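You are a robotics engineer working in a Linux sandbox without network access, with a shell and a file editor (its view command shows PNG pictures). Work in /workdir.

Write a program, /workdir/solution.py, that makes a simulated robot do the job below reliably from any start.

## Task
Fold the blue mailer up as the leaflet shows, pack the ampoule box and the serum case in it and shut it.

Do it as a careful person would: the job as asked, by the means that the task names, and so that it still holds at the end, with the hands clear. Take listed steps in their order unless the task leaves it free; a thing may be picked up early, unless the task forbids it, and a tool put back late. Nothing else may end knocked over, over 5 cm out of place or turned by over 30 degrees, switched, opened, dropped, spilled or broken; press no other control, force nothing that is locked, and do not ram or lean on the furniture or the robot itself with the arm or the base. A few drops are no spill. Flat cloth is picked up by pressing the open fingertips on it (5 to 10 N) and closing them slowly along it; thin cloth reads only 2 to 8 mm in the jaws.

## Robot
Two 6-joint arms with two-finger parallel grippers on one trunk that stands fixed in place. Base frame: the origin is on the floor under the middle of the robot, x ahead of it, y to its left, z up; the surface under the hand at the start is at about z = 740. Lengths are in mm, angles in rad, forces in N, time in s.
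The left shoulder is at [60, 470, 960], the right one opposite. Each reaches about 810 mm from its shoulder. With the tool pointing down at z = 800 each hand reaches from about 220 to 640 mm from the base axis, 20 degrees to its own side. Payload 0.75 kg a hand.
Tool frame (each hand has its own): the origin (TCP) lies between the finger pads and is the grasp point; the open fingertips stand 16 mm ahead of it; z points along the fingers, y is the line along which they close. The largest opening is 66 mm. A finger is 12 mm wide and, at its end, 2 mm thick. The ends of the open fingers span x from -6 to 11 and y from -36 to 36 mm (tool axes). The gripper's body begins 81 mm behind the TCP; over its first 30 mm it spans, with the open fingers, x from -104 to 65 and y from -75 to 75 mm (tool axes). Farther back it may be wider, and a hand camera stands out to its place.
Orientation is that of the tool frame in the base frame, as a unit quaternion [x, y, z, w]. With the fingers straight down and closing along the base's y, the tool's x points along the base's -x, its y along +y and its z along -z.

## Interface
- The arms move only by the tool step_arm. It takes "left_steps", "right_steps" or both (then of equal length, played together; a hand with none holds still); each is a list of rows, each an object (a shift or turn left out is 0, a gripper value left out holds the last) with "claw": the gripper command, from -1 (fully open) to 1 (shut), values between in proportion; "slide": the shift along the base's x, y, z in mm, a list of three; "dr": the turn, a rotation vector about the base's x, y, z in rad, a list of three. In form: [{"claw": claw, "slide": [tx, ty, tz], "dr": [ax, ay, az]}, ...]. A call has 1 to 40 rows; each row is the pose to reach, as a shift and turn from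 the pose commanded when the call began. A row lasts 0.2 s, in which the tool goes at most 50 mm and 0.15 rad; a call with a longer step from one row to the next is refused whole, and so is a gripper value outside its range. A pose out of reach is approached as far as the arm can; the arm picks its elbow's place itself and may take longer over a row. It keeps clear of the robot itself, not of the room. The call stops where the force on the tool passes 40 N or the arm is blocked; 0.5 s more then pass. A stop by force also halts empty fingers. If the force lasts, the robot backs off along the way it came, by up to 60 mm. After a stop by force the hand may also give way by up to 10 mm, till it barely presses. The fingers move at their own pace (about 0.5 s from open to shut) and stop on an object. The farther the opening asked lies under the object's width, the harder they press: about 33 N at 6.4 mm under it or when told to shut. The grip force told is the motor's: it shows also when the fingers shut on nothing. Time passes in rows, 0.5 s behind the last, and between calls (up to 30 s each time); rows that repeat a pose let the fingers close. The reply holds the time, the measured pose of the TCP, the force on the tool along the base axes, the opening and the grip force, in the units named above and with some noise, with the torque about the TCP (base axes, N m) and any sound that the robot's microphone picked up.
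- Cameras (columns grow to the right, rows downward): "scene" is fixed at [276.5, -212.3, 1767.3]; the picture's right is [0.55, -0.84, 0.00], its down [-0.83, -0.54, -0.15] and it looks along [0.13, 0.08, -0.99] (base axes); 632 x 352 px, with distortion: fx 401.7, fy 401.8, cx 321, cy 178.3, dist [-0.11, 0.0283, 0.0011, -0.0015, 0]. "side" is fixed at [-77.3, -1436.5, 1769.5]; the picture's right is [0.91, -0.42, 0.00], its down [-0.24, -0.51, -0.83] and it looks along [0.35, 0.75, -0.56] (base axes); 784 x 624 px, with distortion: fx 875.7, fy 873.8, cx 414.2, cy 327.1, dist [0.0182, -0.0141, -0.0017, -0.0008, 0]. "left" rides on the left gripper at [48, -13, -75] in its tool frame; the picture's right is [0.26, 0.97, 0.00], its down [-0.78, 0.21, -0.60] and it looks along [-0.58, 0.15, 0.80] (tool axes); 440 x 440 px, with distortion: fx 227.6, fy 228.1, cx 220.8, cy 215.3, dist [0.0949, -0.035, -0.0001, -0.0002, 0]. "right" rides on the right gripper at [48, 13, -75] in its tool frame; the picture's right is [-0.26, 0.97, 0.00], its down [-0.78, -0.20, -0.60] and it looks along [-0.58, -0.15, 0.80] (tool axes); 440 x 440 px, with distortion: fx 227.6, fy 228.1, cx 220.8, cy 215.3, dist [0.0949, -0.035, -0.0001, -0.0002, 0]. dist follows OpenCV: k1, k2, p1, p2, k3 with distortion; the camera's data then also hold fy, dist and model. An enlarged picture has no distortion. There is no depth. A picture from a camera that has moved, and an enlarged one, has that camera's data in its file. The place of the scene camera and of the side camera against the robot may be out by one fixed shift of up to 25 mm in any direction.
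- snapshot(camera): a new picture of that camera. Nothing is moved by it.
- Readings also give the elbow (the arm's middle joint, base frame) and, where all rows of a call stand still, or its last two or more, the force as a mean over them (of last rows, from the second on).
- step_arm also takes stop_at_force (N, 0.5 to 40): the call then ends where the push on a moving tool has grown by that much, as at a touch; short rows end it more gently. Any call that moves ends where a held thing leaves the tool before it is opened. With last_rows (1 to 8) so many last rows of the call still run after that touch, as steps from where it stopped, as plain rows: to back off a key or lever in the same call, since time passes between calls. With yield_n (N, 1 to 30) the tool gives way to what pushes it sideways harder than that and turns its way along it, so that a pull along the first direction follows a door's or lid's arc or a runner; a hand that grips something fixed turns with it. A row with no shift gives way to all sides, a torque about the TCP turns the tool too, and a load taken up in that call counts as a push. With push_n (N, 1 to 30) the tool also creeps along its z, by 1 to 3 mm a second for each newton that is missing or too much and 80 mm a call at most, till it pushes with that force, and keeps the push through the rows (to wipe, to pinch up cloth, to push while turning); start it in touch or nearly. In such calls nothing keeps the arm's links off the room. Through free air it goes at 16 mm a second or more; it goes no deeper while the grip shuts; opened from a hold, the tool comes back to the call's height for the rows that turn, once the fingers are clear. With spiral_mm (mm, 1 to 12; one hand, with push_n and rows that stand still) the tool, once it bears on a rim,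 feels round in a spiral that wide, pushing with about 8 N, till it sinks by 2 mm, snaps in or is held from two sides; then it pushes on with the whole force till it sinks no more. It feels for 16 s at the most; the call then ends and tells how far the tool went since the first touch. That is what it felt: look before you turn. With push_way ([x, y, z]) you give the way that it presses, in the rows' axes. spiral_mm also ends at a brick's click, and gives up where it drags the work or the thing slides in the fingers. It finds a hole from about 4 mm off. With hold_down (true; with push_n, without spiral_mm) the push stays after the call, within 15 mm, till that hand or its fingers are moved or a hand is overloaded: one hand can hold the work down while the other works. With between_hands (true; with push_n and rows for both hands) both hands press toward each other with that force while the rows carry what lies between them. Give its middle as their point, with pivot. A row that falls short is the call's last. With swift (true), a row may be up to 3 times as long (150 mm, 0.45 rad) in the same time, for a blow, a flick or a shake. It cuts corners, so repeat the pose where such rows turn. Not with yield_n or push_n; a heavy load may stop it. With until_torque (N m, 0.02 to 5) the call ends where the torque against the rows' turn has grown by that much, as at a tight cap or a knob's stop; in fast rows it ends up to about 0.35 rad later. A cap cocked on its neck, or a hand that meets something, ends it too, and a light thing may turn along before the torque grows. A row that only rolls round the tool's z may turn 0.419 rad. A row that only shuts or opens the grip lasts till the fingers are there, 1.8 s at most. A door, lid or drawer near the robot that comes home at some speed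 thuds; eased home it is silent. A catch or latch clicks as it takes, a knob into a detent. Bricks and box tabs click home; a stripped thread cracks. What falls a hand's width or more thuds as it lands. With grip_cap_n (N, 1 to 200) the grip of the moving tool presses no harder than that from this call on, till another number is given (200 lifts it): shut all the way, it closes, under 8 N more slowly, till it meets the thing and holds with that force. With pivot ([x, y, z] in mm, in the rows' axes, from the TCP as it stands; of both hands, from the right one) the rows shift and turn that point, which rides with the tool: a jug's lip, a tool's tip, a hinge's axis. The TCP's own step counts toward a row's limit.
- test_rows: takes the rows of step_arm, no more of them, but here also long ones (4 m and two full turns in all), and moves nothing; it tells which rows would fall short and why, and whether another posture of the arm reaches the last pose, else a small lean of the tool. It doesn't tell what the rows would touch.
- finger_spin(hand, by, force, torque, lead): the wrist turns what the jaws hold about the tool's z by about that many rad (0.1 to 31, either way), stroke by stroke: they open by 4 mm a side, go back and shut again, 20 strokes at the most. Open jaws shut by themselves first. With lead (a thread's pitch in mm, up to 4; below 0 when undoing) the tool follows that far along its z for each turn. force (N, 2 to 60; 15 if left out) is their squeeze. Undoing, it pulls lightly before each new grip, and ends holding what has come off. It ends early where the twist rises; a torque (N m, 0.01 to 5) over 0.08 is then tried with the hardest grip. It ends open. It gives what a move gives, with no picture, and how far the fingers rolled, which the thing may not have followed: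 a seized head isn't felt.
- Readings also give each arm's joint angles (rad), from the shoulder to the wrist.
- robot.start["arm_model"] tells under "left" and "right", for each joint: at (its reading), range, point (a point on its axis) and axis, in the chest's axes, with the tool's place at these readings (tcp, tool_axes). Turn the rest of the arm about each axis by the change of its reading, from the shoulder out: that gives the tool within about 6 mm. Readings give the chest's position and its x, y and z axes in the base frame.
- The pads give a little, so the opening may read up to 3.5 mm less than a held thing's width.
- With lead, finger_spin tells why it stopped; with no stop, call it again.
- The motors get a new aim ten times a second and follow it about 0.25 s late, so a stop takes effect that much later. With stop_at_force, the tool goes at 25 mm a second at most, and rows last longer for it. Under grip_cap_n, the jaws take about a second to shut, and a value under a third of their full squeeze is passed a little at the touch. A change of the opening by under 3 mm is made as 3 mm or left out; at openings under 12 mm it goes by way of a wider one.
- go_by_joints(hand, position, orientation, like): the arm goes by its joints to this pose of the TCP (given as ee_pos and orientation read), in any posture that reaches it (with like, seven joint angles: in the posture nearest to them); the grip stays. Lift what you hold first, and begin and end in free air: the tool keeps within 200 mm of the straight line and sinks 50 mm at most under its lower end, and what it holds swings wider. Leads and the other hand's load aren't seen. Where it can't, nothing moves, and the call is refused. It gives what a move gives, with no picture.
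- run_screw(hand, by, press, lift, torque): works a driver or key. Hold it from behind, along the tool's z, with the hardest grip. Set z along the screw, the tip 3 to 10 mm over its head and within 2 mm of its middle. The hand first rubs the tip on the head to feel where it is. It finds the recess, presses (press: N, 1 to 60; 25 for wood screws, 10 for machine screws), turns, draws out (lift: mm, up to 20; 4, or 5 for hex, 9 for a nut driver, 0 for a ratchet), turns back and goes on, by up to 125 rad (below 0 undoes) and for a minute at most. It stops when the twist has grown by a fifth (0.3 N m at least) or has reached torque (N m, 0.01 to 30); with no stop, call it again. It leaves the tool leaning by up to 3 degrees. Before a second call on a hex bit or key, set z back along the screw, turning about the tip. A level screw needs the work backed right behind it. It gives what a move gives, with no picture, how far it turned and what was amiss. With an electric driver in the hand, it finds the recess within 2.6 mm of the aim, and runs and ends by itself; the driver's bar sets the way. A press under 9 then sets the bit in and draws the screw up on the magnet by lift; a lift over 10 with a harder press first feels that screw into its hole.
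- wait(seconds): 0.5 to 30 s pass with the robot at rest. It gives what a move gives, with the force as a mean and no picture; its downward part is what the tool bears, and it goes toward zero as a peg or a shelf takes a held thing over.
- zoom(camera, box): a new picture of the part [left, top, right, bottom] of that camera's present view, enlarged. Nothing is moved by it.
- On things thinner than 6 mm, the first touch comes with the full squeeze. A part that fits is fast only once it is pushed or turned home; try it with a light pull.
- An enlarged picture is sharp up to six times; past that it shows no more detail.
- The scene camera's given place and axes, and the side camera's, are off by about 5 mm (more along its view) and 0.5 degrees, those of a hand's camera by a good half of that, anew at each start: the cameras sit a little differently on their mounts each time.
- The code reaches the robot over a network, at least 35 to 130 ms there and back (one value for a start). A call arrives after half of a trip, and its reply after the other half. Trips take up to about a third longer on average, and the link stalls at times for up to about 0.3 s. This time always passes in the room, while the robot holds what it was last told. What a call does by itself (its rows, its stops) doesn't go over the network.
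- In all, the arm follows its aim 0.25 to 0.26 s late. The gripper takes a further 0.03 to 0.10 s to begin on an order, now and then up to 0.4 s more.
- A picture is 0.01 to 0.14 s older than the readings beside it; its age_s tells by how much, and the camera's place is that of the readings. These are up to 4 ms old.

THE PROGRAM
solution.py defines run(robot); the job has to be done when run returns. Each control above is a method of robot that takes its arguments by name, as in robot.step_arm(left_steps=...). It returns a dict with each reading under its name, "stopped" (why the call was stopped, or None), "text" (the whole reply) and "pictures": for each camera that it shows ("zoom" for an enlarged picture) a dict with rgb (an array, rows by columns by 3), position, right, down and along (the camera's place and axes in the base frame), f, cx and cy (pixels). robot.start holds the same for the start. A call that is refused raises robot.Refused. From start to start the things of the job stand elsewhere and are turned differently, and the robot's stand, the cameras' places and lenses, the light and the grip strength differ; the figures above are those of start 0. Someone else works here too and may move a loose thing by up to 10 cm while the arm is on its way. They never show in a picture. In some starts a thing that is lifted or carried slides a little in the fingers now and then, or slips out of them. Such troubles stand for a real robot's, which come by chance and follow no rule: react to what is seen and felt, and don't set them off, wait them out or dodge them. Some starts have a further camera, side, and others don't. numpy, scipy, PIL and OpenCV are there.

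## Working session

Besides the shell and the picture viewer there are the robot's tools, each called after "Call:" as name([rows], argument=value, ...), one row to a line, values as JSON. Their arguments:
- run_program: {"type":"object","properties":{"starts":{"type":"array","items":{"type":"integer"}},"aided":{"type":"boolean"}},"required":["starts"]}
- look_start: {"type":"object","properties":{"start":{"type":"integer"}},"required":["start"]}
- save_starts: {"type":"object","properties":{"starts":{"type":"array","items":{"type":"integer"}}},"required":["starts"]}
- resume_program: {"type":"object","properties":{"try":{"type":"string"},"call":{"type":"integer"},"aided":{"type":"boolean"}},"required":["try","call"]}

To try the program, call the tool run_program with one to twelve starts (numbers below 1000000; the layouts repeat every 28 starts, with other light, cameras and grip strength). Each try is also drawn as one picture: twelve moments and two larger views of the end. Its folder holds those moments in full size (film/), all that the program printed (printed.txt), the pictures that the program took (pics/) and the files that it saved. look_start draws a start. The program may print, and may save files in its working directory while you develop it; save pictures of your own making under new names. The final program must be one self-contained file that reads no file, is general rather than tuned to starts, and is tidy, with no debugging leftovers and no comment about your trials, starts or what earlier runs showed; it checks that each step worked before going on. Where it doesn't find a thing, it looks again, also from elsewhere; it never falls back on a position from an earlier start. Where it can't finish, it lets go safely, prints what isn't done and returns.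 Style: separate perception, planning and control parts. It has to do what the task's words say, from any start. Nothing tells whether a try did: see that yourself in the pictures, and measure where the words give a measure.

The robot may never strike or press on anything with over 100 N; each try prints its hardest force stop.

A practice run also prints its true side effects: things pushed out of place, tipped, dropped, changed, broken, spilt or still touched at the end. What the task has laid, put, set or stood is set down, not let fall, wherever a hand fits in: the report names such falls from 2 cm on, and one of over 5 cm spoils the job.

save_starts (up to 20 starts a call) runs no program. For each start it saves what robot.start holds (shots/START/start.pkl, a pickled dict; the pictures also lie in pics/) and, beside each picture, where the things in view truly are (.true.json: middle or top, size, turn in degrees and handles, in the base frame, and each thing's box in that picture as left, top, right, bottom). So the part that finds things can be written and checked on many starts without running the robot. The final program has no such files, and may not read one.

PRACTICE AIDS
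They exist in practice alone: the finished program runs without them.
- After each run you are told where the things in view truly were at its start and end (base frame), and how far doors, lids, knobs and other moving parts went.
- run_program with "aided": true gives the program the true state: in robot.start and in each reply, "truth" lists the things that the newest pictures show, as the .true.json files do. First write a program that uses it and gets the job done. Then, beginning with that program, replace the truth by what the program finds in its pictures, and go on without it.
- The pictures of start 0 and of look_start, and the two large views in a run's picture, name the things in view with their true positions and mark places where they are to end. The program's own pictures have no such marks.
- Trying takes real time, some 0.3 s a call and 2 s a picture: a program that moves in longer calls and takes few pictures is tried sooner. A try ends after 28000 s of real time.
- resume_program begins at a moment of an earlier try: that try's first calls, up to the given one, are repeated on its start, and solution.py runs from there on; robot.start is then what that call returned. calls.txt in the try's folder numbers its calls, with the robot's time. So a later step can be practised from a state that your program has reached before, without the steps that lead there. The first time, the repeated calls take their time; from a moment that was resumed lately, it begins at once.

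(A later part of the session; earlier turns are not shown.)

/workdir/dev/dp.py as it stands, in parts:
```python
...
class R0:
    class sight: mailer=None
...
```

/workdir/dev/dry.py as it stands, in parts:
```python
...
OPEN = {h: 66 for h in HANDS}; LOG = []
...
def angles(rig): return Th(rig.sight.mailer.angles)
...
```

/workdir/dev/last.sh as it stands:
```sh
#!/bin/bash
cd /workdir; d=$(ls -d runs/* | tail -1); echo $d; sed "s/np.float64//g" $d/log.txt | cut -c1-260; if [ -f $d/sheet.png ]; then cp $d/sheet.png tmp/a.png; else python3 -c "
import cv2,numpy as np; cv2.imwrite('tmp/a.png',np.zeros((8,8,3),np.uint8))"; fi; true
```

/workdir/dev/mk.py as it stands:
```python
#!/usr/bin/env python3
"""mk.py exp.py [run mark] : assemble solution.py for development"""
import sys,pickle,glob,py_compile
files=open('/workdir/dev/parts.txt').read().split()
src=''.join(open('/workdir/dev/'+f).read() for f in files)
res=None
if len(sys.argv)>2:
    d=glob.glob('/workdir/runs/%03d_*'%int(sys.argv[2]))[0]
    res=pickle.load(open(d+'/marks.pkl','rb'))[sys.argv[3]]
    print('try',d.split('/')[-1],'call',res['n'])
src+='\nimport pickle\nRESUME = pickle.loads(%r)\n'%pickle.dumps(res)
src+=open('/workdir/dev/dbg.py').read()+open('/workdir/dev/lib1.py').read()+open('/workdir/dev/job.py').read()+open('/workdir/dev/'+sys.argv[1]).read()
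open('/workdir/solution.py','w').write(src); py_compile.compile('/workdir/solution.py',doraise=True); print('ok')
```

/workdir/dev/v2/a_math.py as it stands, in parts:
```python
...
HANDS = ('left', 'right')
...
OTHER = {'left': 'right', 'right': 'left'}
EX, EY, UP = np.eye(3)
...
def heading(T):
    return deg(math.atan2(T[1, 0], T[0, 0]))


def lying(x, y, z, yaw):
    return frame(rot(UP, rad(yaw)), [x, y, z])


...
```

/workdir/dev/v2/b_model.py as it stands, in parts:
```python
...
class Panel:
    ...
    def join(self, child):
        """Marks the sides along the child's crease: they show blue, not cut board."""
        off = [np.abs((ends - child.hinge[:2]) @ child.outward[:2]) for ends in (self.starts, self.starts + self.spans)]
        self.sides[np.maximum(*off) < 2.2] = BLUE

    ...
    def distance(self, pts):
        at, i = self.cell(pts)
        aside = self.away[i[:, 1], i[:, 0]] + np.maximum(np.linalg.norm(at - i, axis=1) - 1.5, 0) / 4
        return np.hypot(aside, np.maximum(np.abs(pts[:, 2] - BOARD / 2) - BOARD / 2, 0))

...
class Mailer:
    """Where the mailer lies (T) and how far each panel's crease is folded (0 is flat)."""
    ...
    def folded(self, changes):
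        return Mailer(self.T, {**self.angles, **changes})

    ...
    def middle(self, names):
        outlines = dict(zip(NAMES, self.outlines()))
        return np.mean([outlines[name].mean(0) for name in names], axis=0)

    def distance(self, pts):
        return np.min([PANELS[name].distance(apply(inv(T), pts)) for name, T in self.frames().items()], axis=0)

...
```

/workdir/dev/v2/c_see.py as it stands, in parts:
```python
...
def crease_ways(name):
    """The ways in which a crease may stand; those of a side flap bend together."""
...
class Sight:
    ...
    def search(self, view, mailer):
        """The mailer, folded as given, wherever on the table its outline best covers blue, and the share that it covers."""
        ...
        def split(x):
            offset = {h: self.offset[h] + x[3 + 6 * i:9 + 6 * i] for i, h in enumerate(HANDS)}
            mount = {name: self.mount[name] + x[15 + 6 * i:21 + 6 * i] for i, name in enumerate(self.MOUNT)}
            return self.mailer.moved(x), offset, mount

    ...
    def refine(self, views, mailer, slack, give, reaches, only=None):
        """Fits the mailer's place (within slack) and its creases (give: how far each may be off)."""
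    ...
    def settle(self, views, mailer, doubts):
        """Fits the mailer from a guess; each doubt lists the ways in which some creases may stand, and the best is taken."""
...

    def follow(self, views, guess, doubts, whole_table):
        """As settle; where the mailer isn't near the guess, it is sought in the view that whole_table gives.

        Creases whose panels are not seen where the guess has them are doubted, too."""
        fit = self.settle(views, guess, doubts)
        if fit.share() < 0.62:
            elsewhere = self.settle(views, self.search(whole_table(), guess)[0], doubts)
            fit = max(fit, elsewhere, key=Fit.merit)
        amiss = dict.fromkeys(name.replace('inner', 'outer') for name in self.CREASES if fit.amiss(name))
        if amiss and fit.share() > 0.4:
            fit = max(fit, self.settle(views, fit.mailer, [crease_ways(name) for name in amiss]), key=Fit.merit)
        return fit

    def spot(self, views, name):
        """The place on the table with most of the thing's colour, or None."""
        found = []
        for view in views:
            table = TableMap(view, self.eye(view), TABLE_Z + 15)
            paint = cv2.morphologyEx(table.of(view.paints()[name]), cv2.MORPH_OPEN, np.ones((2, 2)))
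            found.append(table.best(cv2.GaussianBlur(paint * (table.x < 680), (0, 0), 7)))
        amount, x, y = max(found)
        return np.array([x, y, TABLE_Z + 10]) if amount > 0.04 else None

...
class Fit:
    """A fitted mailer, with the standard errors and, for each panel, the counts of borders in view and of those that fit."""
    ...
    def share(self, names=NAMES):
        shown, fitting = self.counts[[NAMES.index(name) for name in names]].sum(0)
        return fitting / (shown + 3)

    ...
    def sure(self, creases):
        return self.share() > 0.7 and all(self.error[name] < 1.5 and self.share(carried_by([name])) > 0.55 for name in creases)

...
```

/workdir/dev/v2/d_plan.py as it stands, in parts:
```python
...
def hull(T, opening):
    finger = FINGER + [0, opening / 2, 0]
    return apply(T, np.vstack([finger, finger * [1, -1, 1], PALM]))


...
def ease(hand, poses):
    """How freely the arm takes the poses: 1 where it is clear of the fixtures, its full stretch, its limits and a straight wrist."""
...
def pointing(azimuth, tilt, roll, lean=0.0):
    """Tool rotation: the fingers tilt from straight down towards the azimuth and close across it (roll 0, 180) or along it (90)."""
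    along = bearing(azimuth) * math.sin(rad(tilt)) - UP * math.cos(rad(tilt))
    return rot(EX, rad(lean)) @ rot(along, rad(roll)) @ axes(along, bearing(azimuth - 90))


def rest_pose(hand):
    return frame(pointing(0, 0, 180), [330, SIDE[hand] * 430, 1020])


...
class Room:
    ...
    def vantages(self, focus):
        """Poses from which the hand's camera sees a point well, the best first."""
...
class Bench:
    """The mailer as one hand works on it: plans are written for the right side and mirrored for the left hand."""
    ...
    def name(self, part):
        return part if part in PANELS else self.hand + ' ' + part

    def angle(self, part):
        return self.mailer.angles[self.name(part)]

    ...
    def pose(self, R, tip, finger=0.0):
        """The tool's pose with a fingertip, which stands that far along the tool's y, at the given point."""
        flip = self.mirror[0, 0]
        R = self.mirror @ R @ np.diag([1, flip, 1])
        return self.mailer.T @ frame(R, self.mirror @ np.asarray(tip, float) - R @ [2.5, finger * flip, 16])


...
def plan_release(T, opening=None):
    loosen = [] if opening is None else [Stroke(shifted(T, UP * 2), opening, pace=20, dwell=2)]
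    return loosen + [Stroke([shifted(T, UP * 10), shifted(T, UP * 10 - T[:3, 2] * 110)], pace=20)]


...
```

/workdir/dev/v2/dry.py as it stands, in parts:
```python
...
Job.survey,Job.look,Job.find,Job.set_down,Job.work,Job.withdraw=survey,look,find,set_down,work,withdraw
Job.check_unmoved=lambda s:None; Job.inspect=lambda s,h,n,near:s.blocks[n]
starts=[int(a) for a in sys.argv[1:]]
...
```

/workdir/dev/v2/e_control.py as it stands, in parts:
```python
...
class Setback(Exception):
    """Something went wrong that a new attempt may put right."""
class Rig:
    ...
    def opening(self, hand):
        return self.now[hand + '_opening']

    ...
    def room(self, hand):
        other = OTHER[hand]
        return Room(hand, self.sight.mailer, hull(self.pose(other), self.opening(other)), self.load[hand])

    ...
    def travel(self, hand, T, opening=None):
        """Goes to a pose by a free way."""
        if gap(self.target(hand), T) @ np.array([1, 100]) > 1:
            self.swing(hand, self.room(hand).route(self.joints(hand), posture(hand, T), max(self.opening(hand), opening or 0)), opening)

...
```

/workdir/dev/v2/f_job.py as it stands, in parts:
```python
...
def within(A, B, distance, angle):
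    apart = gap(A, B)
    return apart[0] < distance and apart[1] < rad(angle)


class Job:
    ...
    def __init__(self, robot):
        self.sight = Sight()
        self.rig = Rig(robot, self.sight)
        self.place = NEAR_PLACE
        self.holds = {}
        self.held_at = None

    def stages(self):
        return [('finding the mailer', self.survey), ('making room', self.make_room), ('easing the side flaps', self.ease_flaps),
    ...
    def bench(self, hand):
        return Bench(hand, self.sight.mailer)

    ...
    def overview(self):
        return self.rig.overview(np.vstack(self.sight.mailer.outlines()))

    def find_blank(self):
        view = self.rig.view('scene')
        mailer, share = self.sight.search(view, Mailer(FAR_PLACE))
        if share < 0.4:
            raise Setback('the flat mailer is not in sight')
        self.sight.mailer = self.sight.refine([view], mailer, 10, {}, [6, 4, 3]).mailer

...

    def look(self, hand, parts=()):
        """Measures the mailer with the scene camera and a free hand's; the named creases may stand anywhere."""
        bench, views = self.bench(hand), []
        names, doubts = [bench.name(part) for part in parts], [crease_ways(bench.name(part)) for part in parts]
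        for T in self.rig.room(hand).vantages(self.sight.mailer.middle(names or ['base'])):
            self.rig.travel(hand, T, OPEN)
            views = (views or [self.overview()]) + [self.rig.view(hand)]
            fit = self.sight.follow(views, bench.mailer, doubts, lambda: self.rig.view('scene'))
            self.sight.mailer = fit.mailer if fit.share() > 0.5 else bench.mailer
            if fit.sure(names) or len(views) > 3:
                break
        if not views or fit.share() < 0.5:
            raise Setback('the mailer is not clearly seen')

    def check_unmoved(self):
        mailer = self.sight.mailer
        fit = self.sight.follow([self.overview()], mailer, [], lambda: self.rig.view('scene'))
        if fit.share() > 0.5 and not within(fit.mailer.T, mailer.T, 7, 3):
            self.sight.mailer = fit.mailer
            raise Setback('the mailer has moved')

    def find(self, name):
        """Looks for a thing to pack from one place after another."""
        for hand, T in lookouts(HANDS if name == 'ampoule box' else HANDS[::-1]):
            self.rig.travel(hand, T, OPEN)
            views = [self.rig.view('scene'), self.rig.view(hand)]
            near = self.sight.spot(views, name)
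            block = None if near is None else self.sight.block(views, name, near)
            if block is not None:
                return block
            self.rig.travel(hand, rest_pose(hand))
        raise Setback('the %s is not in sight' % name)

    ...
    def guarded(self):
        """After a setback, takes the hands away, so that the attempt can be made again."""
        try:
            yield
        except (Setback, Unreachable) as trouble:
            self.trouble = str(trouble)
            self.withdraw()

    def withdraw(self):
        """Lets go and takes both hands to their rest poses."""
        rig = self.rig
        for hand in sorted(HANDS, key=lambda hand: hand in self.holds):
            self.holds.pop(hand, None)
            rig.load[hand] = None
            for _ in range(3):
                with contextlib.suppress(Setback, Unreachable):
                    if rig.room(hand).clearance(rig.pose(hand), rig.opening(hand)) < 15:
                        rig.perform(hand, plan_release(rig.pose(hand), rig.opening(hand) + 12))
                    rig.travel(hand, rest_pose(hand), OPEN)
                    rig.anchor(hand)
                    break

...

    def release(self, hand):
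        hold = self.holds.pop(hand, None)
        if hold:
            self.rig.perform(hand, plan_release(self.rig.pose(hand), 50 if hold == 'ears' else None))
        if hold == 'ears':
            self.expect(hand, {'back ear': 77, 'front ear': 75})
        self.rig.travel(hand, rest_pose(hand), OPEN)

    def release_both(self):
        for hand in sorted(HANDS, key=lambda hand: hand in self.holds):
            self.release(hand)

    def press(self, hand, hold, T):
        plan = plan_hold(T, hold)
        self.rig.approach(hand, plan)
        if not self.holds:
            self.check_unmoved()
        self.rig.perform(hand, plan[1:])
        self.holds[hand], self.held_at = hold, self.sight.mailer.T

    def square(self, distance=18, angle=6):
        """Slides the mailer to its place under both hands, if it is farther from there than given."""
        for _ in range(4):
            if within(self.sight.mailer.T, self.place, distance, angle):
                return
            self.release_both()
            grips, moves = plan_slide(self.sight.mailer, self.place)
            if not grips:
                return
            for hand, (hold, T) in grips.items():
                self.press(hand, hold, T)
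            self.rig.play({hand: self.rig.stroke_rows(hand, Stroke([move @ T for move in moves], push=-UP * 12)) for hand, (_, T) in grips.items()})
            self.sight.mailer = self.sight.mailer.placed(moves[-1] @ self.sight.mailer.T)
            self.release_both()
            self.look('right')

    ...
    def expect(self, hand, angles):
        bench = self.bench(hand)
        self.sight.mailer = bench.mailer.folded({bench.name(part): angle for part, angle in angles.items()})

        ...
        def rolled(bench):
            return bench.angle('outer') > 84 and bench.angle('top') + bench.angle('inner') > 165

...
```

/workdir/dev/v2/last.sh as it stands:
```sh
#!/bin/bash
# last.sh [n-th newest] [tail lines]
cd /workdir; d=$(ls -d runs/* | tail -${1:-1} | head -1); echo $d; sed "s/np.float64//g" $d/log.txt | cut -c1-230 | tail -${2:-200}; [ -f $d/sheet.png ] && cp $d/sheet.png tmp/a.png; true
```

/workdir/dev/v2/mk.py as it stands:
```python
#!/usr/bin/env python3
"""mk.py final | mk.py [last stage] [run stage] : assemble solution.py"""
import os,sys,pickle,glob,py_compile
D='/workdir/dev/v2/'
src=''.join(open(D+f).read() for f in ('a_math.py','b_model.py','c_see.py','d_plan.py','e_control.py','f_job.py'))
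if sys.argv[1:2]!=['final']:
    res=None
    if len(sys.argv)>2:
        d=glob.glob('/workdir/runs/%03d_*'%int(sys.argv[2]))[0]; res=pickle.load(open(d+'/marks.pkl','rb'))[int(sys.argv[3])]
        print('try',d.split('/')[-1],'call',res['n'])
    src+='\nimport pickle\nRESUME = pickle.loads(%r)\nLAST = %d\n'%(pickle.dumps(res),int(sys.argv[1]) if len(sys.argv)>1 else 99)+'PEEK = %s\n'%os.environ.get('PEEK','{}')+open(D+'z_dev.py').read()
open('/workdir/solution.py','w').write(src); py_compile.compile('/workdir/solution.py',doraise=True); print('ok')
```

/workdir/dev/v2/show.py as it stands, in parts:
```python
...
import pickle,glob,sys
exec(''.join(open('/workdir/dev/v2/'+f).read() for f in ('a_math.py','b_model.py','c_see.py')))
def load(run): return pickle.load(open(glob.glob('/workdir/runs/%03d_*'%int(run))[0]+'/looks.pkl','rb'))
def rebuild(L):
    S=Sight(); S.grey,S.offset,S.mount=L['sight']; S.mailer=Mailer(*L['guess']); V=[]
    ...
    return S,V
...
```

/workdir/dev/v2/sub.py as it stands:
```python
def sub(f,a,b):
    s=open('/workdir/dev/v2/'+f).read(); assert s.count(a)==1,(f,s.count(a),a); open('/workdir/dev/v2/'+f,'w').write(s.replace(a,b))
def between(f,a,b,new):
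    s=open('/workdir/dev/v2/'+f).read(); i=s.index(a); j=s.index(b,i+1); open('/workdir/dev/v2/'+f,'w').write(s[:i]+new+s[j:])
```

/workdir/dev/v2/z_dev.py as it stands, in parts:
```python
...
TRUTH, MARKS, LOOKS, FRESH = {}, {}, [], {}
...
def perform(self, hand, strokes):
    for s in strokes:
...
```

```bash
cd /workdir/dev/v2; cat > /tmp/e.py <<'EOF'
import sys; sys.path.insert(0,'/workdir/dev/v2')
from sub import *
between('c_see.py','    def follow(self','    def spot(self','''    def doubt_misfits(self, views, fit):
        """Doubts the creases whose panels are not seen where the fit has them."""
        amiss = dict.fromkeys(name.replace('inner', 'outer') for name in self.CREASES if fit.amiss(name))
        return max(fit, self.settle(views, fit.mailer, [crease_ways(name) for name in amiss]), key=Fit.merit) if amiss else fit

    def regain(self, views, guess, table):
        """Seeks the mailer anew: it may lie anywhere in the view of the table, and its walls and lid may have sprung back."""
        stances = [{}]
        if guess.angles['lid'] > 30:
            stances += [{'lid': angle} for angle in (5, 35, 65, 90)]
        elif guess.angles['back'] > 10:
            stances += [{'back': angle} for angle in (5, 25, 45, 60, 75, 89)]
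        give = {name: 9.0 if guess.angles[name] > 10 else 1.0 for name in self.CREASES}
        starts = [self.search(table, guess.folded(stance))[0] for stance in stances]
        fits = sorted((self.refine(views, start, 15, give, [24, 16, 10, 6, 4]) for start in starts), key=Fit.merit)
        return max((self.doubt_misfits(views, fit) for fit in fits[-3:]), key=Fit.merit)

    def follow(self, views, guess, doubts, whole_table):
        """As settle; where the mailer isn't as guessed, it is sought in the view that whole_table gives."""
        fit = self.settle(views, guess, doubts)
        if fit.share() < 0.62:
            fit = max(fit, self.regain(views, guess, whole_table()), key=Fit.merit)
        return self.doubt_misfits(views, fit)

''')
EOF
python3 /tmp/e.py; cat > t_follow.py <<'EOF'
"""t_follow.py run [calls..] : redo the logged looks offline"""
import sys,time
sys.argv,A=sys.argv[:1],sys.argv[1:]
exec(open('/workdir/dev/v2/show.py').read().split("if __name__")[0])
def short(n): return ''.join(w[0] for w in n.split()).upper() if ' ' in n else n
def told(m,FRESH,TRUTH):
    t=FRESH.get('blue mailer'); s='at %.0f %.0f %.0f'%(*m.T[:2,3],heading(m.T))
    if t: s+=' err %.1f %.1f %.1f'%(*(m.T[:2,3]-t['centre'][:2]),heading(m.T)-t['yaw'])
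    tr={n:t['now'] for n,t in FRESH.items() if 'now' in t}; A=dict(m.angles)
    for h in HANDS:
        A[h+' inner']+=A.pop(h+' top')
        if h+' inner' in tr: tr[h+' inner']+=TRUTH.get(h+' top',{}).get('now',0)
    return s+''.join(' *%s=%.0f/%.0f'%(short(n),A[n],tr[n]) for n in A if n in tr and abs(tr[n]-A[n])>5)
if __name__=='__main__':
  for L in load(A[0]):
    if 'fit' not in L or (A[1:] and str(L['n']) not in A[1:]): continue
    S,V=rebuild(L); t=time.process_time()
    fit=S.follow(V,S.mailer,[crease_ways(d) for d in L['doubts']],lambda:V[0])
    print(L['n'],len(V),'sh %.2f cpu %.1f'%(fit.share(),time.process_time()-t),told(fit.mailer,L['truth'],L['old']))
EOF
python3 t_follow.py 59 2>&1 | head -14
```

```text
337 1 sh 0.94 cpu 0.2 at 369 -52 -89 err 1.1 2.8 0.4
342 2 sh 0.89 cpu 2.8 at 369 -51 -89 err 1.1 4.3 0.4
354 2 sh 0.95 cpu 1.3 at 372 -52 -89 err 3.5 2.8 0.2
357 2 sh 0.93 cpu 1.5 at 370 -50 -89 err 2.0 4.5 0.1
368 2 sh 0.86 cpu 14.4 at 372 -14 -92 err 0.6 0.5 0.4 *RO=58/51 *RI=3/38
371 3 sh 0.86 cpu 18.9 at 373 -14 -92 err 1.6 0.5 0.3 *RO=58/51 *RI=4/38
374 4 sh 0.89 cpu 26.4 at 373 -12 -92 err 1.6 1.7 0.3 *RO=56/51 *RI=8/38
384 1 sh 0.92 cpu 8.8 at 374 -13 -91 err 0.8 3.0 -0.2 *RFE=72/79 *RO=58/50 *RI=0/16
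390 2 sh 0.90 cpu 15.7 at 369 -13 -94 err 1.5 4.3 0.4
393 3 sh 0.90 cpu 25.1 at 369 -13 -93 err 1.5 3.9 0.5 *RI=23/16
404 1 sh 0.94 cpu 9.2 at 367 -18 -93 err 0.3 2.5 -0.2
410 2 sh 0.87 cpu 13.7 at 368 -17 -93 err 0.6 3.7 -0.1
413 3 sh 0.87 cpu 26.1 at 368 -18 -93 err 1.0 3.1 0.1 *RI=23/16
424 1 sh 0.95 cpu 8.7 at 367 -19 -93 err 0.9 2.4 0.2 *RI=22/16
```

```bash
cd /workdir/dev/v2; cat > /tmp/e.py <<'EOF'
import sys; sys.path.insert(0,'/workdir/dev/v2')
from sub import *
between('f_job.py','    def look(self','    def find(self','''    def look(self, hand, parts=()):
        """Measures the mailer with the scene camera and a free hand's; the named creases may stand anywhere."""
        names = [self.bench(hand).name(part) for part in parts]
        for _ in range(3):
            guess, views, found = self.sight.mailer, [], False
            for T in self.rig.room(hand).vantages(guess.middle(names or ['base'])):
                self.rig.travel(hand, T, OPEN)
                views = (views or [self.overview()]) + [self.rig.view(hand)]
                fit = self.sight.follow(views, self.sight.mailer, [crease_ways(name) for name in names], self.whole_table)
                if fit.share() > 0.55:
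                    self.sight.mailer, found = fit.mailer, True
                if fit.sure(names) or len(views) > 3 or not within(self.sight.mailer.T, guess.T, 30, 15):
                    break
            if not found:
                raise Setback('the mailer is not clearly seen')
            if within(self.sight.mailer.T, guess.T, 30, 15):
                return

    def glance(self):
        """Measures the mailer with the scene camera alone; tells whether it lies where it did."""
        mailer = self.sight.mailer
        fit = self.sight.follow([self.overview()], mailer, [], self.whole_table)
        if fit.share() < 0.55:
            raise Setback('the mailer is not clearly seen')
        unmoved = within(fit.mailer.T, mailer.T, 7, 3)
        self.sight.mailer = mailer if unmoved else fit.mailer
        return unmoved

''')
sub('f_job.py','''    def find_blank(self):
        view = self.rig.view('scene')
''','''    def whole_table(self):
        return self.rig.view('scene')

    def find_blank(self):
        view = self.whole_table()
''')
sub('f_job.py',"views = [self.rig.view('scene'), self.rig.view(hand)]","views = [self.whole_table(), self.rig.view(hand)]")
sub('f_job.py','''        if not self.holds:
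            self.check_unmoved()
''','''        if not self.holds and not self.glance():
            raise Setback('the mailer has moved')
''')
sub('f_job.py','''            self.trouble = str(trouble)
            self.withdraw()
''','''            self.trouble, self.shaken = str(trouble), True
            self.withdraw()
''')
sub('f_job.py','''        self.held_at = None
''','''        self.held_at = None
        self.shaken = False
''')
sub('f_job.py','''            self.holds.pop(hand, None)
            rig.load[hand] = None
''','''            self.forget_hold(hand)
            rig.load[hand] = None
''')
between('f_job.py','    def release(self','    def release_both','''    def forget_hold(self, hand):
        """Ears that are let go spring back, and so do the walls, unless the other side is rolled."""
        if self.holds.pop(hand, None) == 'ears':
            self.expect(hand, {'back ear': 77, 'front ear': 75})
            if self.bench(OTHER[hand]).angle('outer') < 80:
                self.expect(hand, {'back': 59, 'front': 60})

    def release(self, hand):
        if hand in self.holds:
            self.rig.perform(hand, plan_release(self.rig.pose(hand), 50 if self.holds[hand] == 'ears' else None))
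            self.forget_hold(hand)
        self.rig.travel(hand, rest_pose(hand), OPEN)

''')
sub('f_job.py','''        """Slides the mailer to its place under both hands, if it is farther from there than given."""
''','''        """Slides the mailer to its place under both hands, if it is farther from there than given."""
        if self.shaken:
            self.look('right')
            self.shaken = False
''')
EOF
python3 /tmp/e.py; sed -i 's/Job.check_unmoved=lambda s:None/Job.glance=lambda s:True/' dry.py; python3 dry.py 1 2>&1 | tail -2; PEEK="dict(plans={'plan_raise_side':[3],'plan_roll_side':[2,3]},every=7,parts=['right outer','right top','right inner','left outer','left top','left inner','left back ear'],once=5)" ./mk.py 8 57 7
```

```text
The mailer is folded, packed and shut.
  calls 371 rows 4034 pics 94 cpu 8
try 057_start1 call 331
ok
```

Call:
resume_program(try="057_start1", call=331, aided=true)

```text
start 1: the program ran to its end; ended at 1329 s after 266 calls; force stops 0; side effects: none; picture: runs/061_start1/film.png
truly, at the start (base frame, mm): blue mailer middle [380.0, -159.0, 741.0], turned -94.0 degrees; ampoule box middle [359.0, 198.0, 749.0], turned 43.0 degrees; blue mailer inside top [384.0, -160.0, 743.0], turned -94.0 degrees; serum case middle [412.0, -496.0, 749.0], turned 93.0 degrees; blue mailer left inner wall middle [392.0, 31.0, 741.0], turned to 0.0 degrees (shut 90.0, open 0.0); blue mailer left wall top middle [390.0, -2.0, 741.0], turned to 0.0 degrees (shut 90.0, open 0.0); blue mailer left outer wall middle [388.0, -36.0, 741.0], turned to -0.0 degrees (shut 90.0, open 0.0); blue mailer left front ear middle [299.0, -38.0, 741.0], turned to -0.0 degrees (shut 90.0, open 0.0); blue mailer right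 inner wall middle [367.0, -350.0, 741.0], turned to 0.0 degrees (shut 90.0, open 0.0); blue mailer right wall top middle [369.0, -317.0, 741.0], turned to 0.0 degrees (shut 90.0, open 0.0); blue mailer left back ear middle [475.0, -49.0, 741.0], turned to 0.0 degrees (shut 90.0, open 0.0); blue mailer right outer wall middle [372.0, -283.0, 741.0], turned to -0.0 degrees (shut 90.0, open 0.0); blue mailer right back ear middle [460.0, -281.0, 741.0], turned to 0.0 degrees (shut 90.0, open 0.0); blue mailer right front ear middle [284.0, -269.0, 741.0], turned to -0.0 degrees (shut 90.0, open 0.0); blue mailer front wall middle [291.0, -154.0, 741.0], turned to 0.0 degrees (shut 90.0, open 0.0); blue mailer back wall middle [469.0, -165.0, 741.0], turned to -0.0 degrees (shut 90.0, open 0.0)
truly, at the end (base frame, mm): blue mailer middle [365.0, -69.0, 741.0], turned -77.0 degrees; ampoule box middle [549.0, 247.0, 749.0], turned 45.0 degrees; blue mailer inside top [369.0, -68.0, 743.0], turned -77.0 degrees; serum case middle [412.0, -496.0, 749.0], turned 93.0 degrees; scrap tray middle [360.0, 410.0, 755.0], turned -90.0 degrees; element middle [310.0, 555.0, 762.0], turned -90.0 degrees; clogged element middle [460.0, 560.0, 762.0], turned -90.0 degrees; blue mailer right wall top middle [397.0, -202.0, 788.0], turned to 28.1 degrees (shut 90.0, open 0.0); blue mailer right inner wall middle [392.0, -180.0, 810.0], turned to 67.3 degrees (shut 90.0, open 0.0); blue mailer right front ear middle [343.0, -174.0, 778.0], turned to 74.3 degrees (shut 90.0, open 0.0); blue mailer right outer wall middle [392.0, -180.0, 763.0], turned to 45.3 degrees (shut 90.0, open 0.0); blue mailer right lid wing middle [504.0, -143.0, 846.0], turned to -0.3 degrees (shut 90.0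, open 0.0); blue mailer right back ear middle [438.0, -152.0, 779.0], turned to 72.8 degrees (shut 90.0, open 0.0); blue mailer left inner wall middle [321.0, 117.0, 748.0], turned to 4.2 degrees (shut 90.0, open 0.0); blue mailer front wall middle [297.0, -85.0, 770.0], turned to 68.8 degrees (shut 90.0, open 0.0); blue mailer left lid wing middle [455.0, 60.0, 846.0], turned to -0.9 degrees (shut 90.0, open 0.0)
truly, parts that move: blue mailer left inner wall turns from 90 (shut) to 0 (open) degrees: 0 at the start, 0 to 4.2 on the way, 4.2 at the end; blue mailer left wall top turns from 90 (shut) to 0 (open) degrees: 0 at the start, 0 to 6.9 on the way, 6.8 at the end; blue mailer left outer wall turns from 90 (shut) to 0 (open) degrees: -0 at the start, -0.5 to 4.1 on the way, 0.1 at the end; blue mailer left front ear turns from 90 (shut) to 0 (open) degrees: -0 at the start, -0 to 112.4 on the way, 72.3 at the end; blue mailer right inner wall turns from 90 (shut) to 0 (open) degrees: 0 at the start, 0 to 113.7 on the way, 67.3 at the end; blue mailer right wall top turns from 90 (shut) to 0 (open) degrees: 0 at the start, 0 to 56.6 on the way, 28.1 at the end; blue mailer left back ear turns from 90 (shut) to 0 (open) degrees: 0 at the start, 0 to 146.5 on the way, 82.4 at the end; blue mailer right outer wall turns from 90 (shut) to 0 (open) degrees: -0 at the start, -0 to 90.4 on the way, 45.3 at the end
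Stopped while rolling the right wall: once.
Not done: rolling the right wall; rolling the left wall.
 595 WITHDRAW the right hand cannot reach where it has to
end call 597 t 1329 cpu 225
```

```bash
cd /workdir/dev/v2; ./last.sh 1 70
```

```text
runs/061_start1
== 7 rolling the right wall (call 332, t 0)
 335 > right holds floor middle
 342 look l v2 sh 0.89 0.92~0.8 0.94~0.4 at 371 -50 -89 err 1.5 3.5 0.3 front=54/54 back=48/47
 342 > left cinch 
 354 look r v2 sh 0.94 0.95~0.7 0.95~0.2 at 373 -51 -89 err 4.0 2.1 0.1 front=85/86 back=87/87
 357 look r v2 sh 0.91 0.87~0.9 0.66~0.6 at 372 -48 -89 err 2.2 4.7 0.0 RW=16/16 RO=-0/? RI=9/13
 357 > right bend_wing ((-29.874510359931605),)
 367 look r v2 sh 0.93 0.90~0.8 0.89~0.8 at 373 -49 -88 err 2.2 4.1 -0.4 RW=-3/-4 RO=0/? RI=11/13
 367 > right raise_side 
   peek 3 0 tcp [160.3 -21.6  79.5] off [ 2.6 -0.7 -4. ] F [ 1.5  6.9 -6.7] op 66.0 ([371.0, -53.0, 746.0], -88.0, 3) LBE=108 LO=3 LT=5 RI=8 RO=16 RT=17
   peek 3 7 tcp [128.2 -20.9 111.5] off [ 2.3  1.3 -1. ] F [ 3.2  0.1 -5.1] op 66.0 ([373.0, -50.0, 746.0], -88.0, 3) LBE=109 LO=2 RI=8 RO=49 RT=16
   peek 3 14 tcp [ 85.7 -20.9 119.9] off [ 1.6  1.3 -2.8] F [ 5.9 -5.1  3.1] op 66.0 ([373.0, -50.0, 742.0], -88.0, 0) LBE=107 LO=1 RI=7 RO=85 RT=14
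   peek 3 21 tcp [ 62.8 -20.6 130.1] off [ 3.5  1.6 -2.1] F [ 8.3 -5.3  3.9] op 66.0 ([373.0, -50.0, 743.0], -88.0, 1) LBE=107 LO=1 LT=5 RI=14 RO=90 RT=26
   peek 3 28 tcp [ 38.5 -19.4 109.7] off [1.9 2.7 0.6] F [ 7.8 -5.1  6. ] op 65.8 ([373.0, -50.0, 741.0], -88.0, 0) LBE=107 LO=0 RI=28 RO=90 RT=56
   peek 3 35 tcp [ 34.6 -19.5 102.7] off [0.8 2.5 1.1] F [ 6.7 -5.2  5.8] op 65.5 ([373.0, -50.0, 741.0], -88.0, 0) LBE=107 LO=0 RI=42 RO=90 RT=52
 406 look r v2 sh 0.86 0.57~1.2 0.88~0.6 at 377 -46 -88 err 2.9 4.0 0.0 RW=-2/-4 RO=43/? RI=57/46
 406 > right roll_side 
   peek 2 0 tcp [122.2  -3.3  99.8] off [ 0.9  1.9 -0.3] F [ 7.2 -5.   2.3] op 66.0 ([374.0, -50.0, 741.0], -88.0, 0) LBE=107 LO=0 RI=23 RO=78 RT=37
   peek 2 7 tcp [82.6 -3.6 71.3] off [-0.1  1.6  0.6] F [ 7.6 -4.6  6. ] op 66.0 ([374.0, -50.0, 741.0], -88.0, 0) LBE=107 LO=0 RI=55 RO=90 RT=47
   peek 2 14 tcp [82.  -4.2 54.9] off [-7.1  2.1  7.9] F [ 4.8 -5.6  9.4] op 66.0 ([374.0, -50.0, 741.0], -88.0, 0) LBE=107 LO=0 RI=96 RO=90 RT=30
   peek 3 0 tcp [82.7 -3.  51.7] off [-0.4  4.3 11. ] F [-2.7  2.3 10.1] op 43.5 ([376.0, -57.0, 741.0], -88.0, 0) LBE=98 LO=0 RI=107 RO=89 RT=24
   peek 3 7 tcp [85.2 -3.1 52. ] off [-7.3  4.3 11.3] F [-9.   4.7  5.6] op 39.5 ([376.0, -57.0, 741.0], -88.0, 0) LBE=98 LO=0 RI=109 RO=89 RT=24
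   peek 3 14 tcp [85.8 -2.9 52.4] off [-6.7  4.4 11.6] F [-10.2   6.6   4.6] op 37.5 ([376.0, -57.0, 741.0], -88.0, 0) LBE=98 LO=0 RI=110 RO=89 RT=26
 443 > right seat 
 457 look r v4 sh 0.21 0.04~3.0 0.14~2.0 at 377 -46 -88 err 63.9 113.0 4.0 TILT 50 *front=89/70 *LBE=107/82 *RFE=90/74 *RBE=90/72 RW=-2/-0 RO=90/51 RI=180/95
 457 WITHDRAW the mailer is not clearly seen
 475 look r v2 sh 0.57 at 283 -341 -68 err -9.6 -7.2 0.2 TILT 31 *front=50/60 *back=14/46 *LFE=48/69 *LO=7/0 *LI=24/10 *RFE=89/74 *RBE=31/72 *RO=95/50 *RI=180/94
 476 > right holds wall top
 491 look r v2 sh 0.94 at 384 -173 -66 err 3.0 1.7 -0.4
 492 > left holds outer wall
 502 look r v2 sh 0.93 at 367 -124 -71 err 1.6 2.0 -0.2
 503 > left holds outer wall
 513 look r v2 sh 0.93 at 363 -96 -73 err 2.2 2.2 0.5
 514 > left holds outer wall
 524 look r v2 sh 0.94 at 363 -82 -75 err 2.4 2.2 0.4
 525 > left holds outer wall
 535 look r v2 sh 0.94 at 366 -77 -75 err 2.6 2.4 -0.1 *RFE=68/74
 536 > left holds outer wall
 546 look r v2 sh 0.90 at 367 -72 -76 err 2.3 2.0 0.2
 547 > left holds outer wall
 557 look r v2 sh 0.90 at 367 -69 -76 err 3.2 1.9 -0.0
 558 > left holds outer wall
 568 look r v2 sh 0.89 at 367 -68 -76 err 2.8 0.7 -0.2
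 568 > right holds floor middle
 575 look l v2 sh 0.93 0.91~0.7 0.93~0.4 at 366 -65 -76 err 1.9 3.9 -0.2 front=69/68 back=52/51 *RI=93/99
 575 > left cinch 
 586 look r v2 sh 0.92 0.94~0.4 0.91~0.2 at 368 -67 -76 err 3.3 2.3 -0.5 front=88/89 back=92/92 *RFE=74/85
 589 look r v2 sh 0.92 0.61~0.9 0.79~0.9 at 367 -66 -76 err 2.1 3.3 -0.4 RW=2/-0 RO=43/? RI=84/95
 589 > right roll_side 
 589 WITHDRAW the right hand cannot reach where it has to
Stopped while rolling the right wall: once.
Not done: rolling the right wall; rolling the left wall.
 595 WITHDRAW the right hand cannot reach where it has to
end call 597 t 1329 cpu 225
```

View /workdir/tmp/a.png

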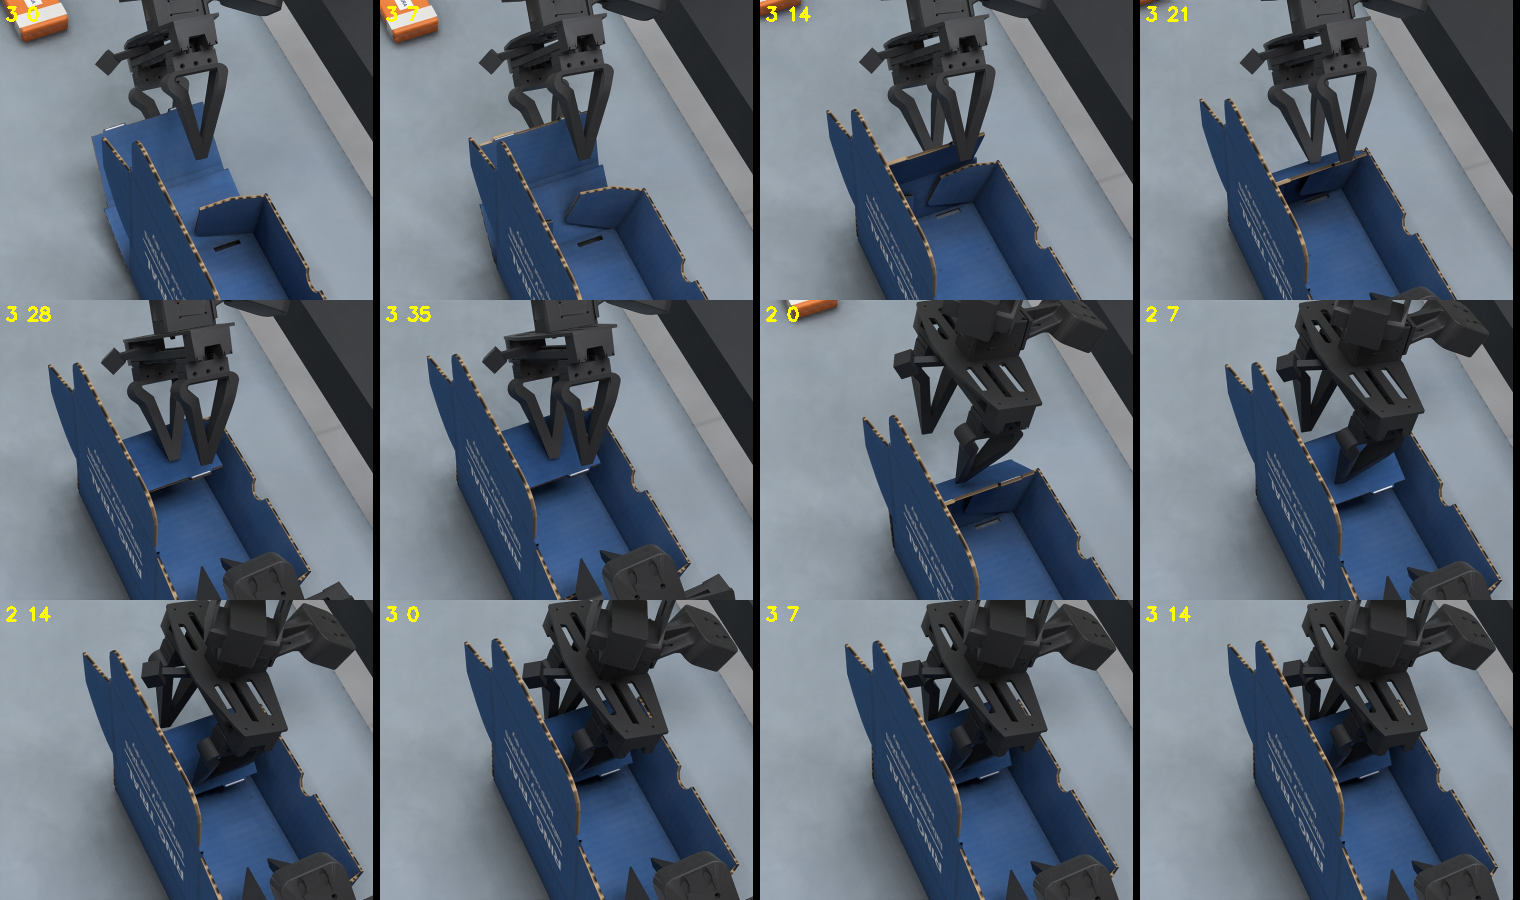

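```bash
cd /workdir/dev/v2; cat > /tmp/t.py <<'EOF'
import sys
exec(open('/workdir/dev/v2/show.py').read().split("if __name__")[0])
for L in load(61):
    if L['n'] in (354,357,367,406,586,589): print(L['n'],{k:round(v) for k,v in L['fit'][1].items() if abs(v)>3},'\n   ',{k:t['now'] for k,t in L['truth'].items() if 'now' in t})
EOF
python3 /tmp/t.py; ls /workdir/runs/061_start1/pics | sed -n 1,200p | grep -v json | tr '\n' ' '; grep -h "rest\|B140\|rolled\|cinched" /workdir/runs/04[6-9]*/log.txt | cut -c1-200
```

```text
354 {'front': 85, 'back': 87, 'left front ear': 100, 'left back ear': 101, 'left top': 8, 'right front ear': 72, 'right back ear': 72, 'right wing': 17, 'right top': 8, 'right inner': 5} 
    {'left front ear': 99.5, 'left back ear': 105.4, 'left outer': 0.0, 'front': 85.7, 'back': 87.3, 'left wing': 0.1, 'left top': 5.2, 'lid': -0.6, 'right wing': 16.4, 'right front ear': 74.1, 'left inner': 3.0, 'right back ear': 72.6}
357 {'front': 86, 'back': 87, 'left front ear': 100, 'left back ear': 102, 'left top': 8, 'right front ear': 72, 'right back ear': 71, 'right wing': 16, 'right top': 6, 'right inner': 4} 
    {'left front ear': 99.4, 'left back ear': 105.3, 'left outer': 0.0, 'front': 85.7, 'back': 87.2, 'left wing': 0.1, 'left top': 5.2, 'lid': -0.6, 'left inner': 3.0, 'right wing': 16.4, 'right front ear': 74.1, 'right inner': 4.2}
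367 {'front': 86, 'back': 87, 'left front ear': 100, 'left back ear': 104, 'left top': 8, 'right front ear': 72, 'right back ear': 71, 'right wing': -3, 'right top': 6, 'right inner': 5} 
    {'left front ear': 98.3, 'left back ear': 105.1, 'left outer': 0.1, 'front': 85.6, 'left wing': 0.1, 'back': 87.2, 'left top': 5.2, 'lid': -0.1, 'left inner': 3.0, 'right wing': -3.8, 'right front ear': 74.1, 'right inner': 4.2}
406 {'front': 71, 'back': 87, 'left front ear': 66, 'left back ear': 107, 'left top': 8, 'right front ear': 70, 'right back ear': 82, 'right outer': 43, 'right top': 42, 'right inner': 15} 
    {'left back ear': 107.3, 'left front ear': 68.8, 'left outer': 0.8, 'back': 87.2, 'left wing': 1.1, 'front': 71.2, 'left top': 5.3, 'lid': -0.0, 'right inner': 18.7, 'left inner': 3.1, 'right top': 27.8, 'right wing': -3.7}
586 {'front': 88, 'back': 92, 'left front ear': 109, 'left back ear': 104, 'left top': 8, 'right front ear': 74, 'right back ear': 72, 'right outer': 45, 'right top': 59, 'right inner': 37} 
    {'left front ear': 112.2, 'left back ear': 105.3, 'left outer': 0.1, 'left wing': -0.9, 'front': 89.1, 'back': 92.3, 'lid': -0.7, 'left top': 6.8, 'right inner': 67.3, 'left inner': 4.2, 'right front ear': 85.4, 'right wing': -0.3}
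589 {'front': 88, 'back': 92, 'left front ear': 109, 'left back ear': 104, 'left top': 8, 'right front ear': 74, 'right back ear': 72, 'right outer': 43, 'right top': 59, 'right inner': 25} 
    {'left front ear': 112.3, 'left back ear': 105.4, 'left outer': 0.1, 'left wing': -0.9, 'front': 89.1, 'back': 92.3, 'lid': -0.6, 'left top': 6.8, 'left inner': 4.2, 'right inner': 67.3, 'right wing': -0.3, 'right top': 28.1}
381_scene.png 386_zoom.png 390_zoom.png 391_left.png 403_zoom.png 404_right.png 406_zoom.png 407_right.png 417_zoom.png 418_right.png 424_side.png 425_zoom.png 426_right.png 427_scene.png 429_side.png 430_zoom.png 431_right.png 432_scene.png 434_side.png 435_zoom.png 436_right.png 437_scene.png 439_side.png 440_zoom.png 441_right.png 442_scene.png 444_side.png 445_zoom.png 446_right.png 447_scene.png 449_side.png 450_zoom.png 451_right.png 452_scene.png 456_zoom.png 457_right.png 461_side.png 462_zoom.png 463_right.png 464_scene.png 466_side.png 467_zoom.png 468_right.png 469_scene.png 471_side.png 472_zoom.png 473_right.png 474_scene.png 476_side.png 477_zoom.png 478_right.png 479_scene.png 481_side.png 482_zoom.png 483_right.png 484_scene.png 486_side.png 487_zoom.png 488_right.png 489_scene.png 500_zoom.png 501_right.png 502_scene.png 504_right.png 505_scene.png 507_right.png 508_scene.png 516_zoom.png 517_right.png 518_scene.png 520_zoom.png 521_right.png 522_scene.png 524_zoom.png 525_right.png 526_scene.png 529_zoom.png 530_scene.png 537_zoom.png 538_right.png 539_scene.png 541_zoom.png 542_right.png 545_zoom.png 552_zoom.png 553_right.png 556_zoom.png 564_zoom.png 565_right.png 568_zoom.png 575_zoom.png 576_right.png 579_zoom.png 586_zoom.png 587_right.png 591_zoom.png 598_zoom.png 599_right.png 602_zoom.png 609_zoom.png [rest] t=532 ([382.0, -57.0, 741.0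], -90.0, 0) BW=83 FW=89 LBE=101 LFE=102 LIW=3 LWT=5 RIW=17 RLW=14 RWT=35
[B140] t=560 ([382.0, -57.0, 741.0], -90.0, 0) BW=83 FW=89 LBE=101 LFE=102 LWT=5 RBE=90 RIW=58 RLW=14 ROW=90 RWT=80
MARK rolled 480
[uncinched] t=583 ([378.0, -54.0, 741.0], -93.0, 0) FW=87 LBE=80 LFE=75 LIW=3 LWT=5 RFE=90 RIW=99 RLW=14 ROW=90 RWT=80
[rest] t=621 ([376.0, -55.0, 742.0], -92.0, 0) BW=88 FW=87 LIW=6 LWT=43 RBE=90 RFE=90 RIW=99 RLW=14 ROW=90 RWT=81
[B140] t=645 ([375.0, -55.0, 741.0], -91.0, 0) BW=88 FW=88 LBE=90 LFE=90 LIW=31 LOW=90 LWT=99 RBE=90 RFE=90 RIW=98 RLW=14 ROW=90 RWT=81
[rolled] t=658 ([375.0, -54.0, 742.0], -91.0, 0) BW=89 FW=89 LBE=90 LIW=98 LOW=90 LWT=81 RFE=90 RIW=98 RLW=14 ROW=90 RWT=81
```

```bash
cd /workdir/dev/v2
cat > /tmp/t.py <<'EOF'
exec(''.join(open('/workdir/dev/v2/'+f).read() for f in ('a_math.py','b_model.py','c_see.py','d_plan.py')))
np.set_printoptions(precision=2, suppress=True, linewidth=200)
Ms=[Mailer(lying(380,-60,740,-90)).folded({'back':b,'front':f,**{h+' '+w+' ear':e for h in HANDS for w in ('back','front')}}) for b,f,e in ((47,55,72),(62,69,82))]
M=Ms[0]; r=Bench('right',M); l=Bench('left',M)
path=[r.pose(pointing(178,52,90,8),[X,-15,Z],33) for X,Z in ((86,87),(79,98),(67,97),(55,89))]
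tree=cKDTree(np.vstack([hull(T,66) for T in path])); out=[]
for X,Y,tilt,roll,lean,op in itertools.product((20,30,40,50),(-10,0),(0,8,14,20,28),(90,180,0),(0,10),(0,20,36)):
    R=pointing(180,tilt,roll,lean); T=l.pose(R,[X,Y,3.5],op/2 if roll==90 and tilt else 0)
    P=hull(T,op); hi=P[P[:,2]>752]
    c=min(m.distance(np.vstack([hi+d for d in (0,UP*20,UP*40)])).min() for m in Ms)
    h=tree.query(P)[0].min(); e=ease('left',[T])
    out.append((min(c*2.5,h,e*30),X,Y,tilt,roll,lean,op,round(c),round(h),round(e,2)))
for o in sorted(out)[::-1][:14]: print(o)
EOF
python3 /tmp/t.py
```

```text
(np.float64(23.546107791367774), 30, 0, 20, 0, 0, 0, 9, 25, 1.0)
(np.float64(22.757796738290146), 40, 0, 0, 0, 10, 36, 13, 23, 1.0)
(np.float64(22.757796738290146), 40, 0, 0, 0, 10, 20, 12, 23, 1.0)
(np.float64(22.757796738290146), 40, 0, 0, 0, 10, 0, 10, 23, 1.0)
(np.float64(22.642351629994216), 50, 0, 0, 0, 10, 20, 9, 23, 1.0)
(np.float64(22.642351629994216), 50, 0, 0, 0, 10, 0, 10, 23, 1.0)
(np.float64(22.494792158685797), 40, -10, 0, 0, 0, 36, 10, 22, 1.0)
(np.float64(22.494792158685797), 40, -10, 0, 0, 0, 20, 10, 22, 1.0)
(np.float64(22.494792158685797), 40, -10, 0, 0, 0, 0, 10, 22, 1.0)
(np.float64(22.31095743001026), 30, 0, 20, 0, 0, 20, 9, 25, 1.0)
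(np.float64(22.31095743001026), 30, -10, 20, 0, 0, 0, 9, 26, 1.0)
(np.float64(21.99038216279643), 50, -10, 0, 0, 0, 20, 10, 22, 1.0)
(np.float64(21.99038216279643), 50, -10, 0, 0, 0, 0, 10, 22, 1.0)
(np.float64(21.788448289606276), 40, -10, 0, 0, 10, 36, 11, 22, 1.0)
```

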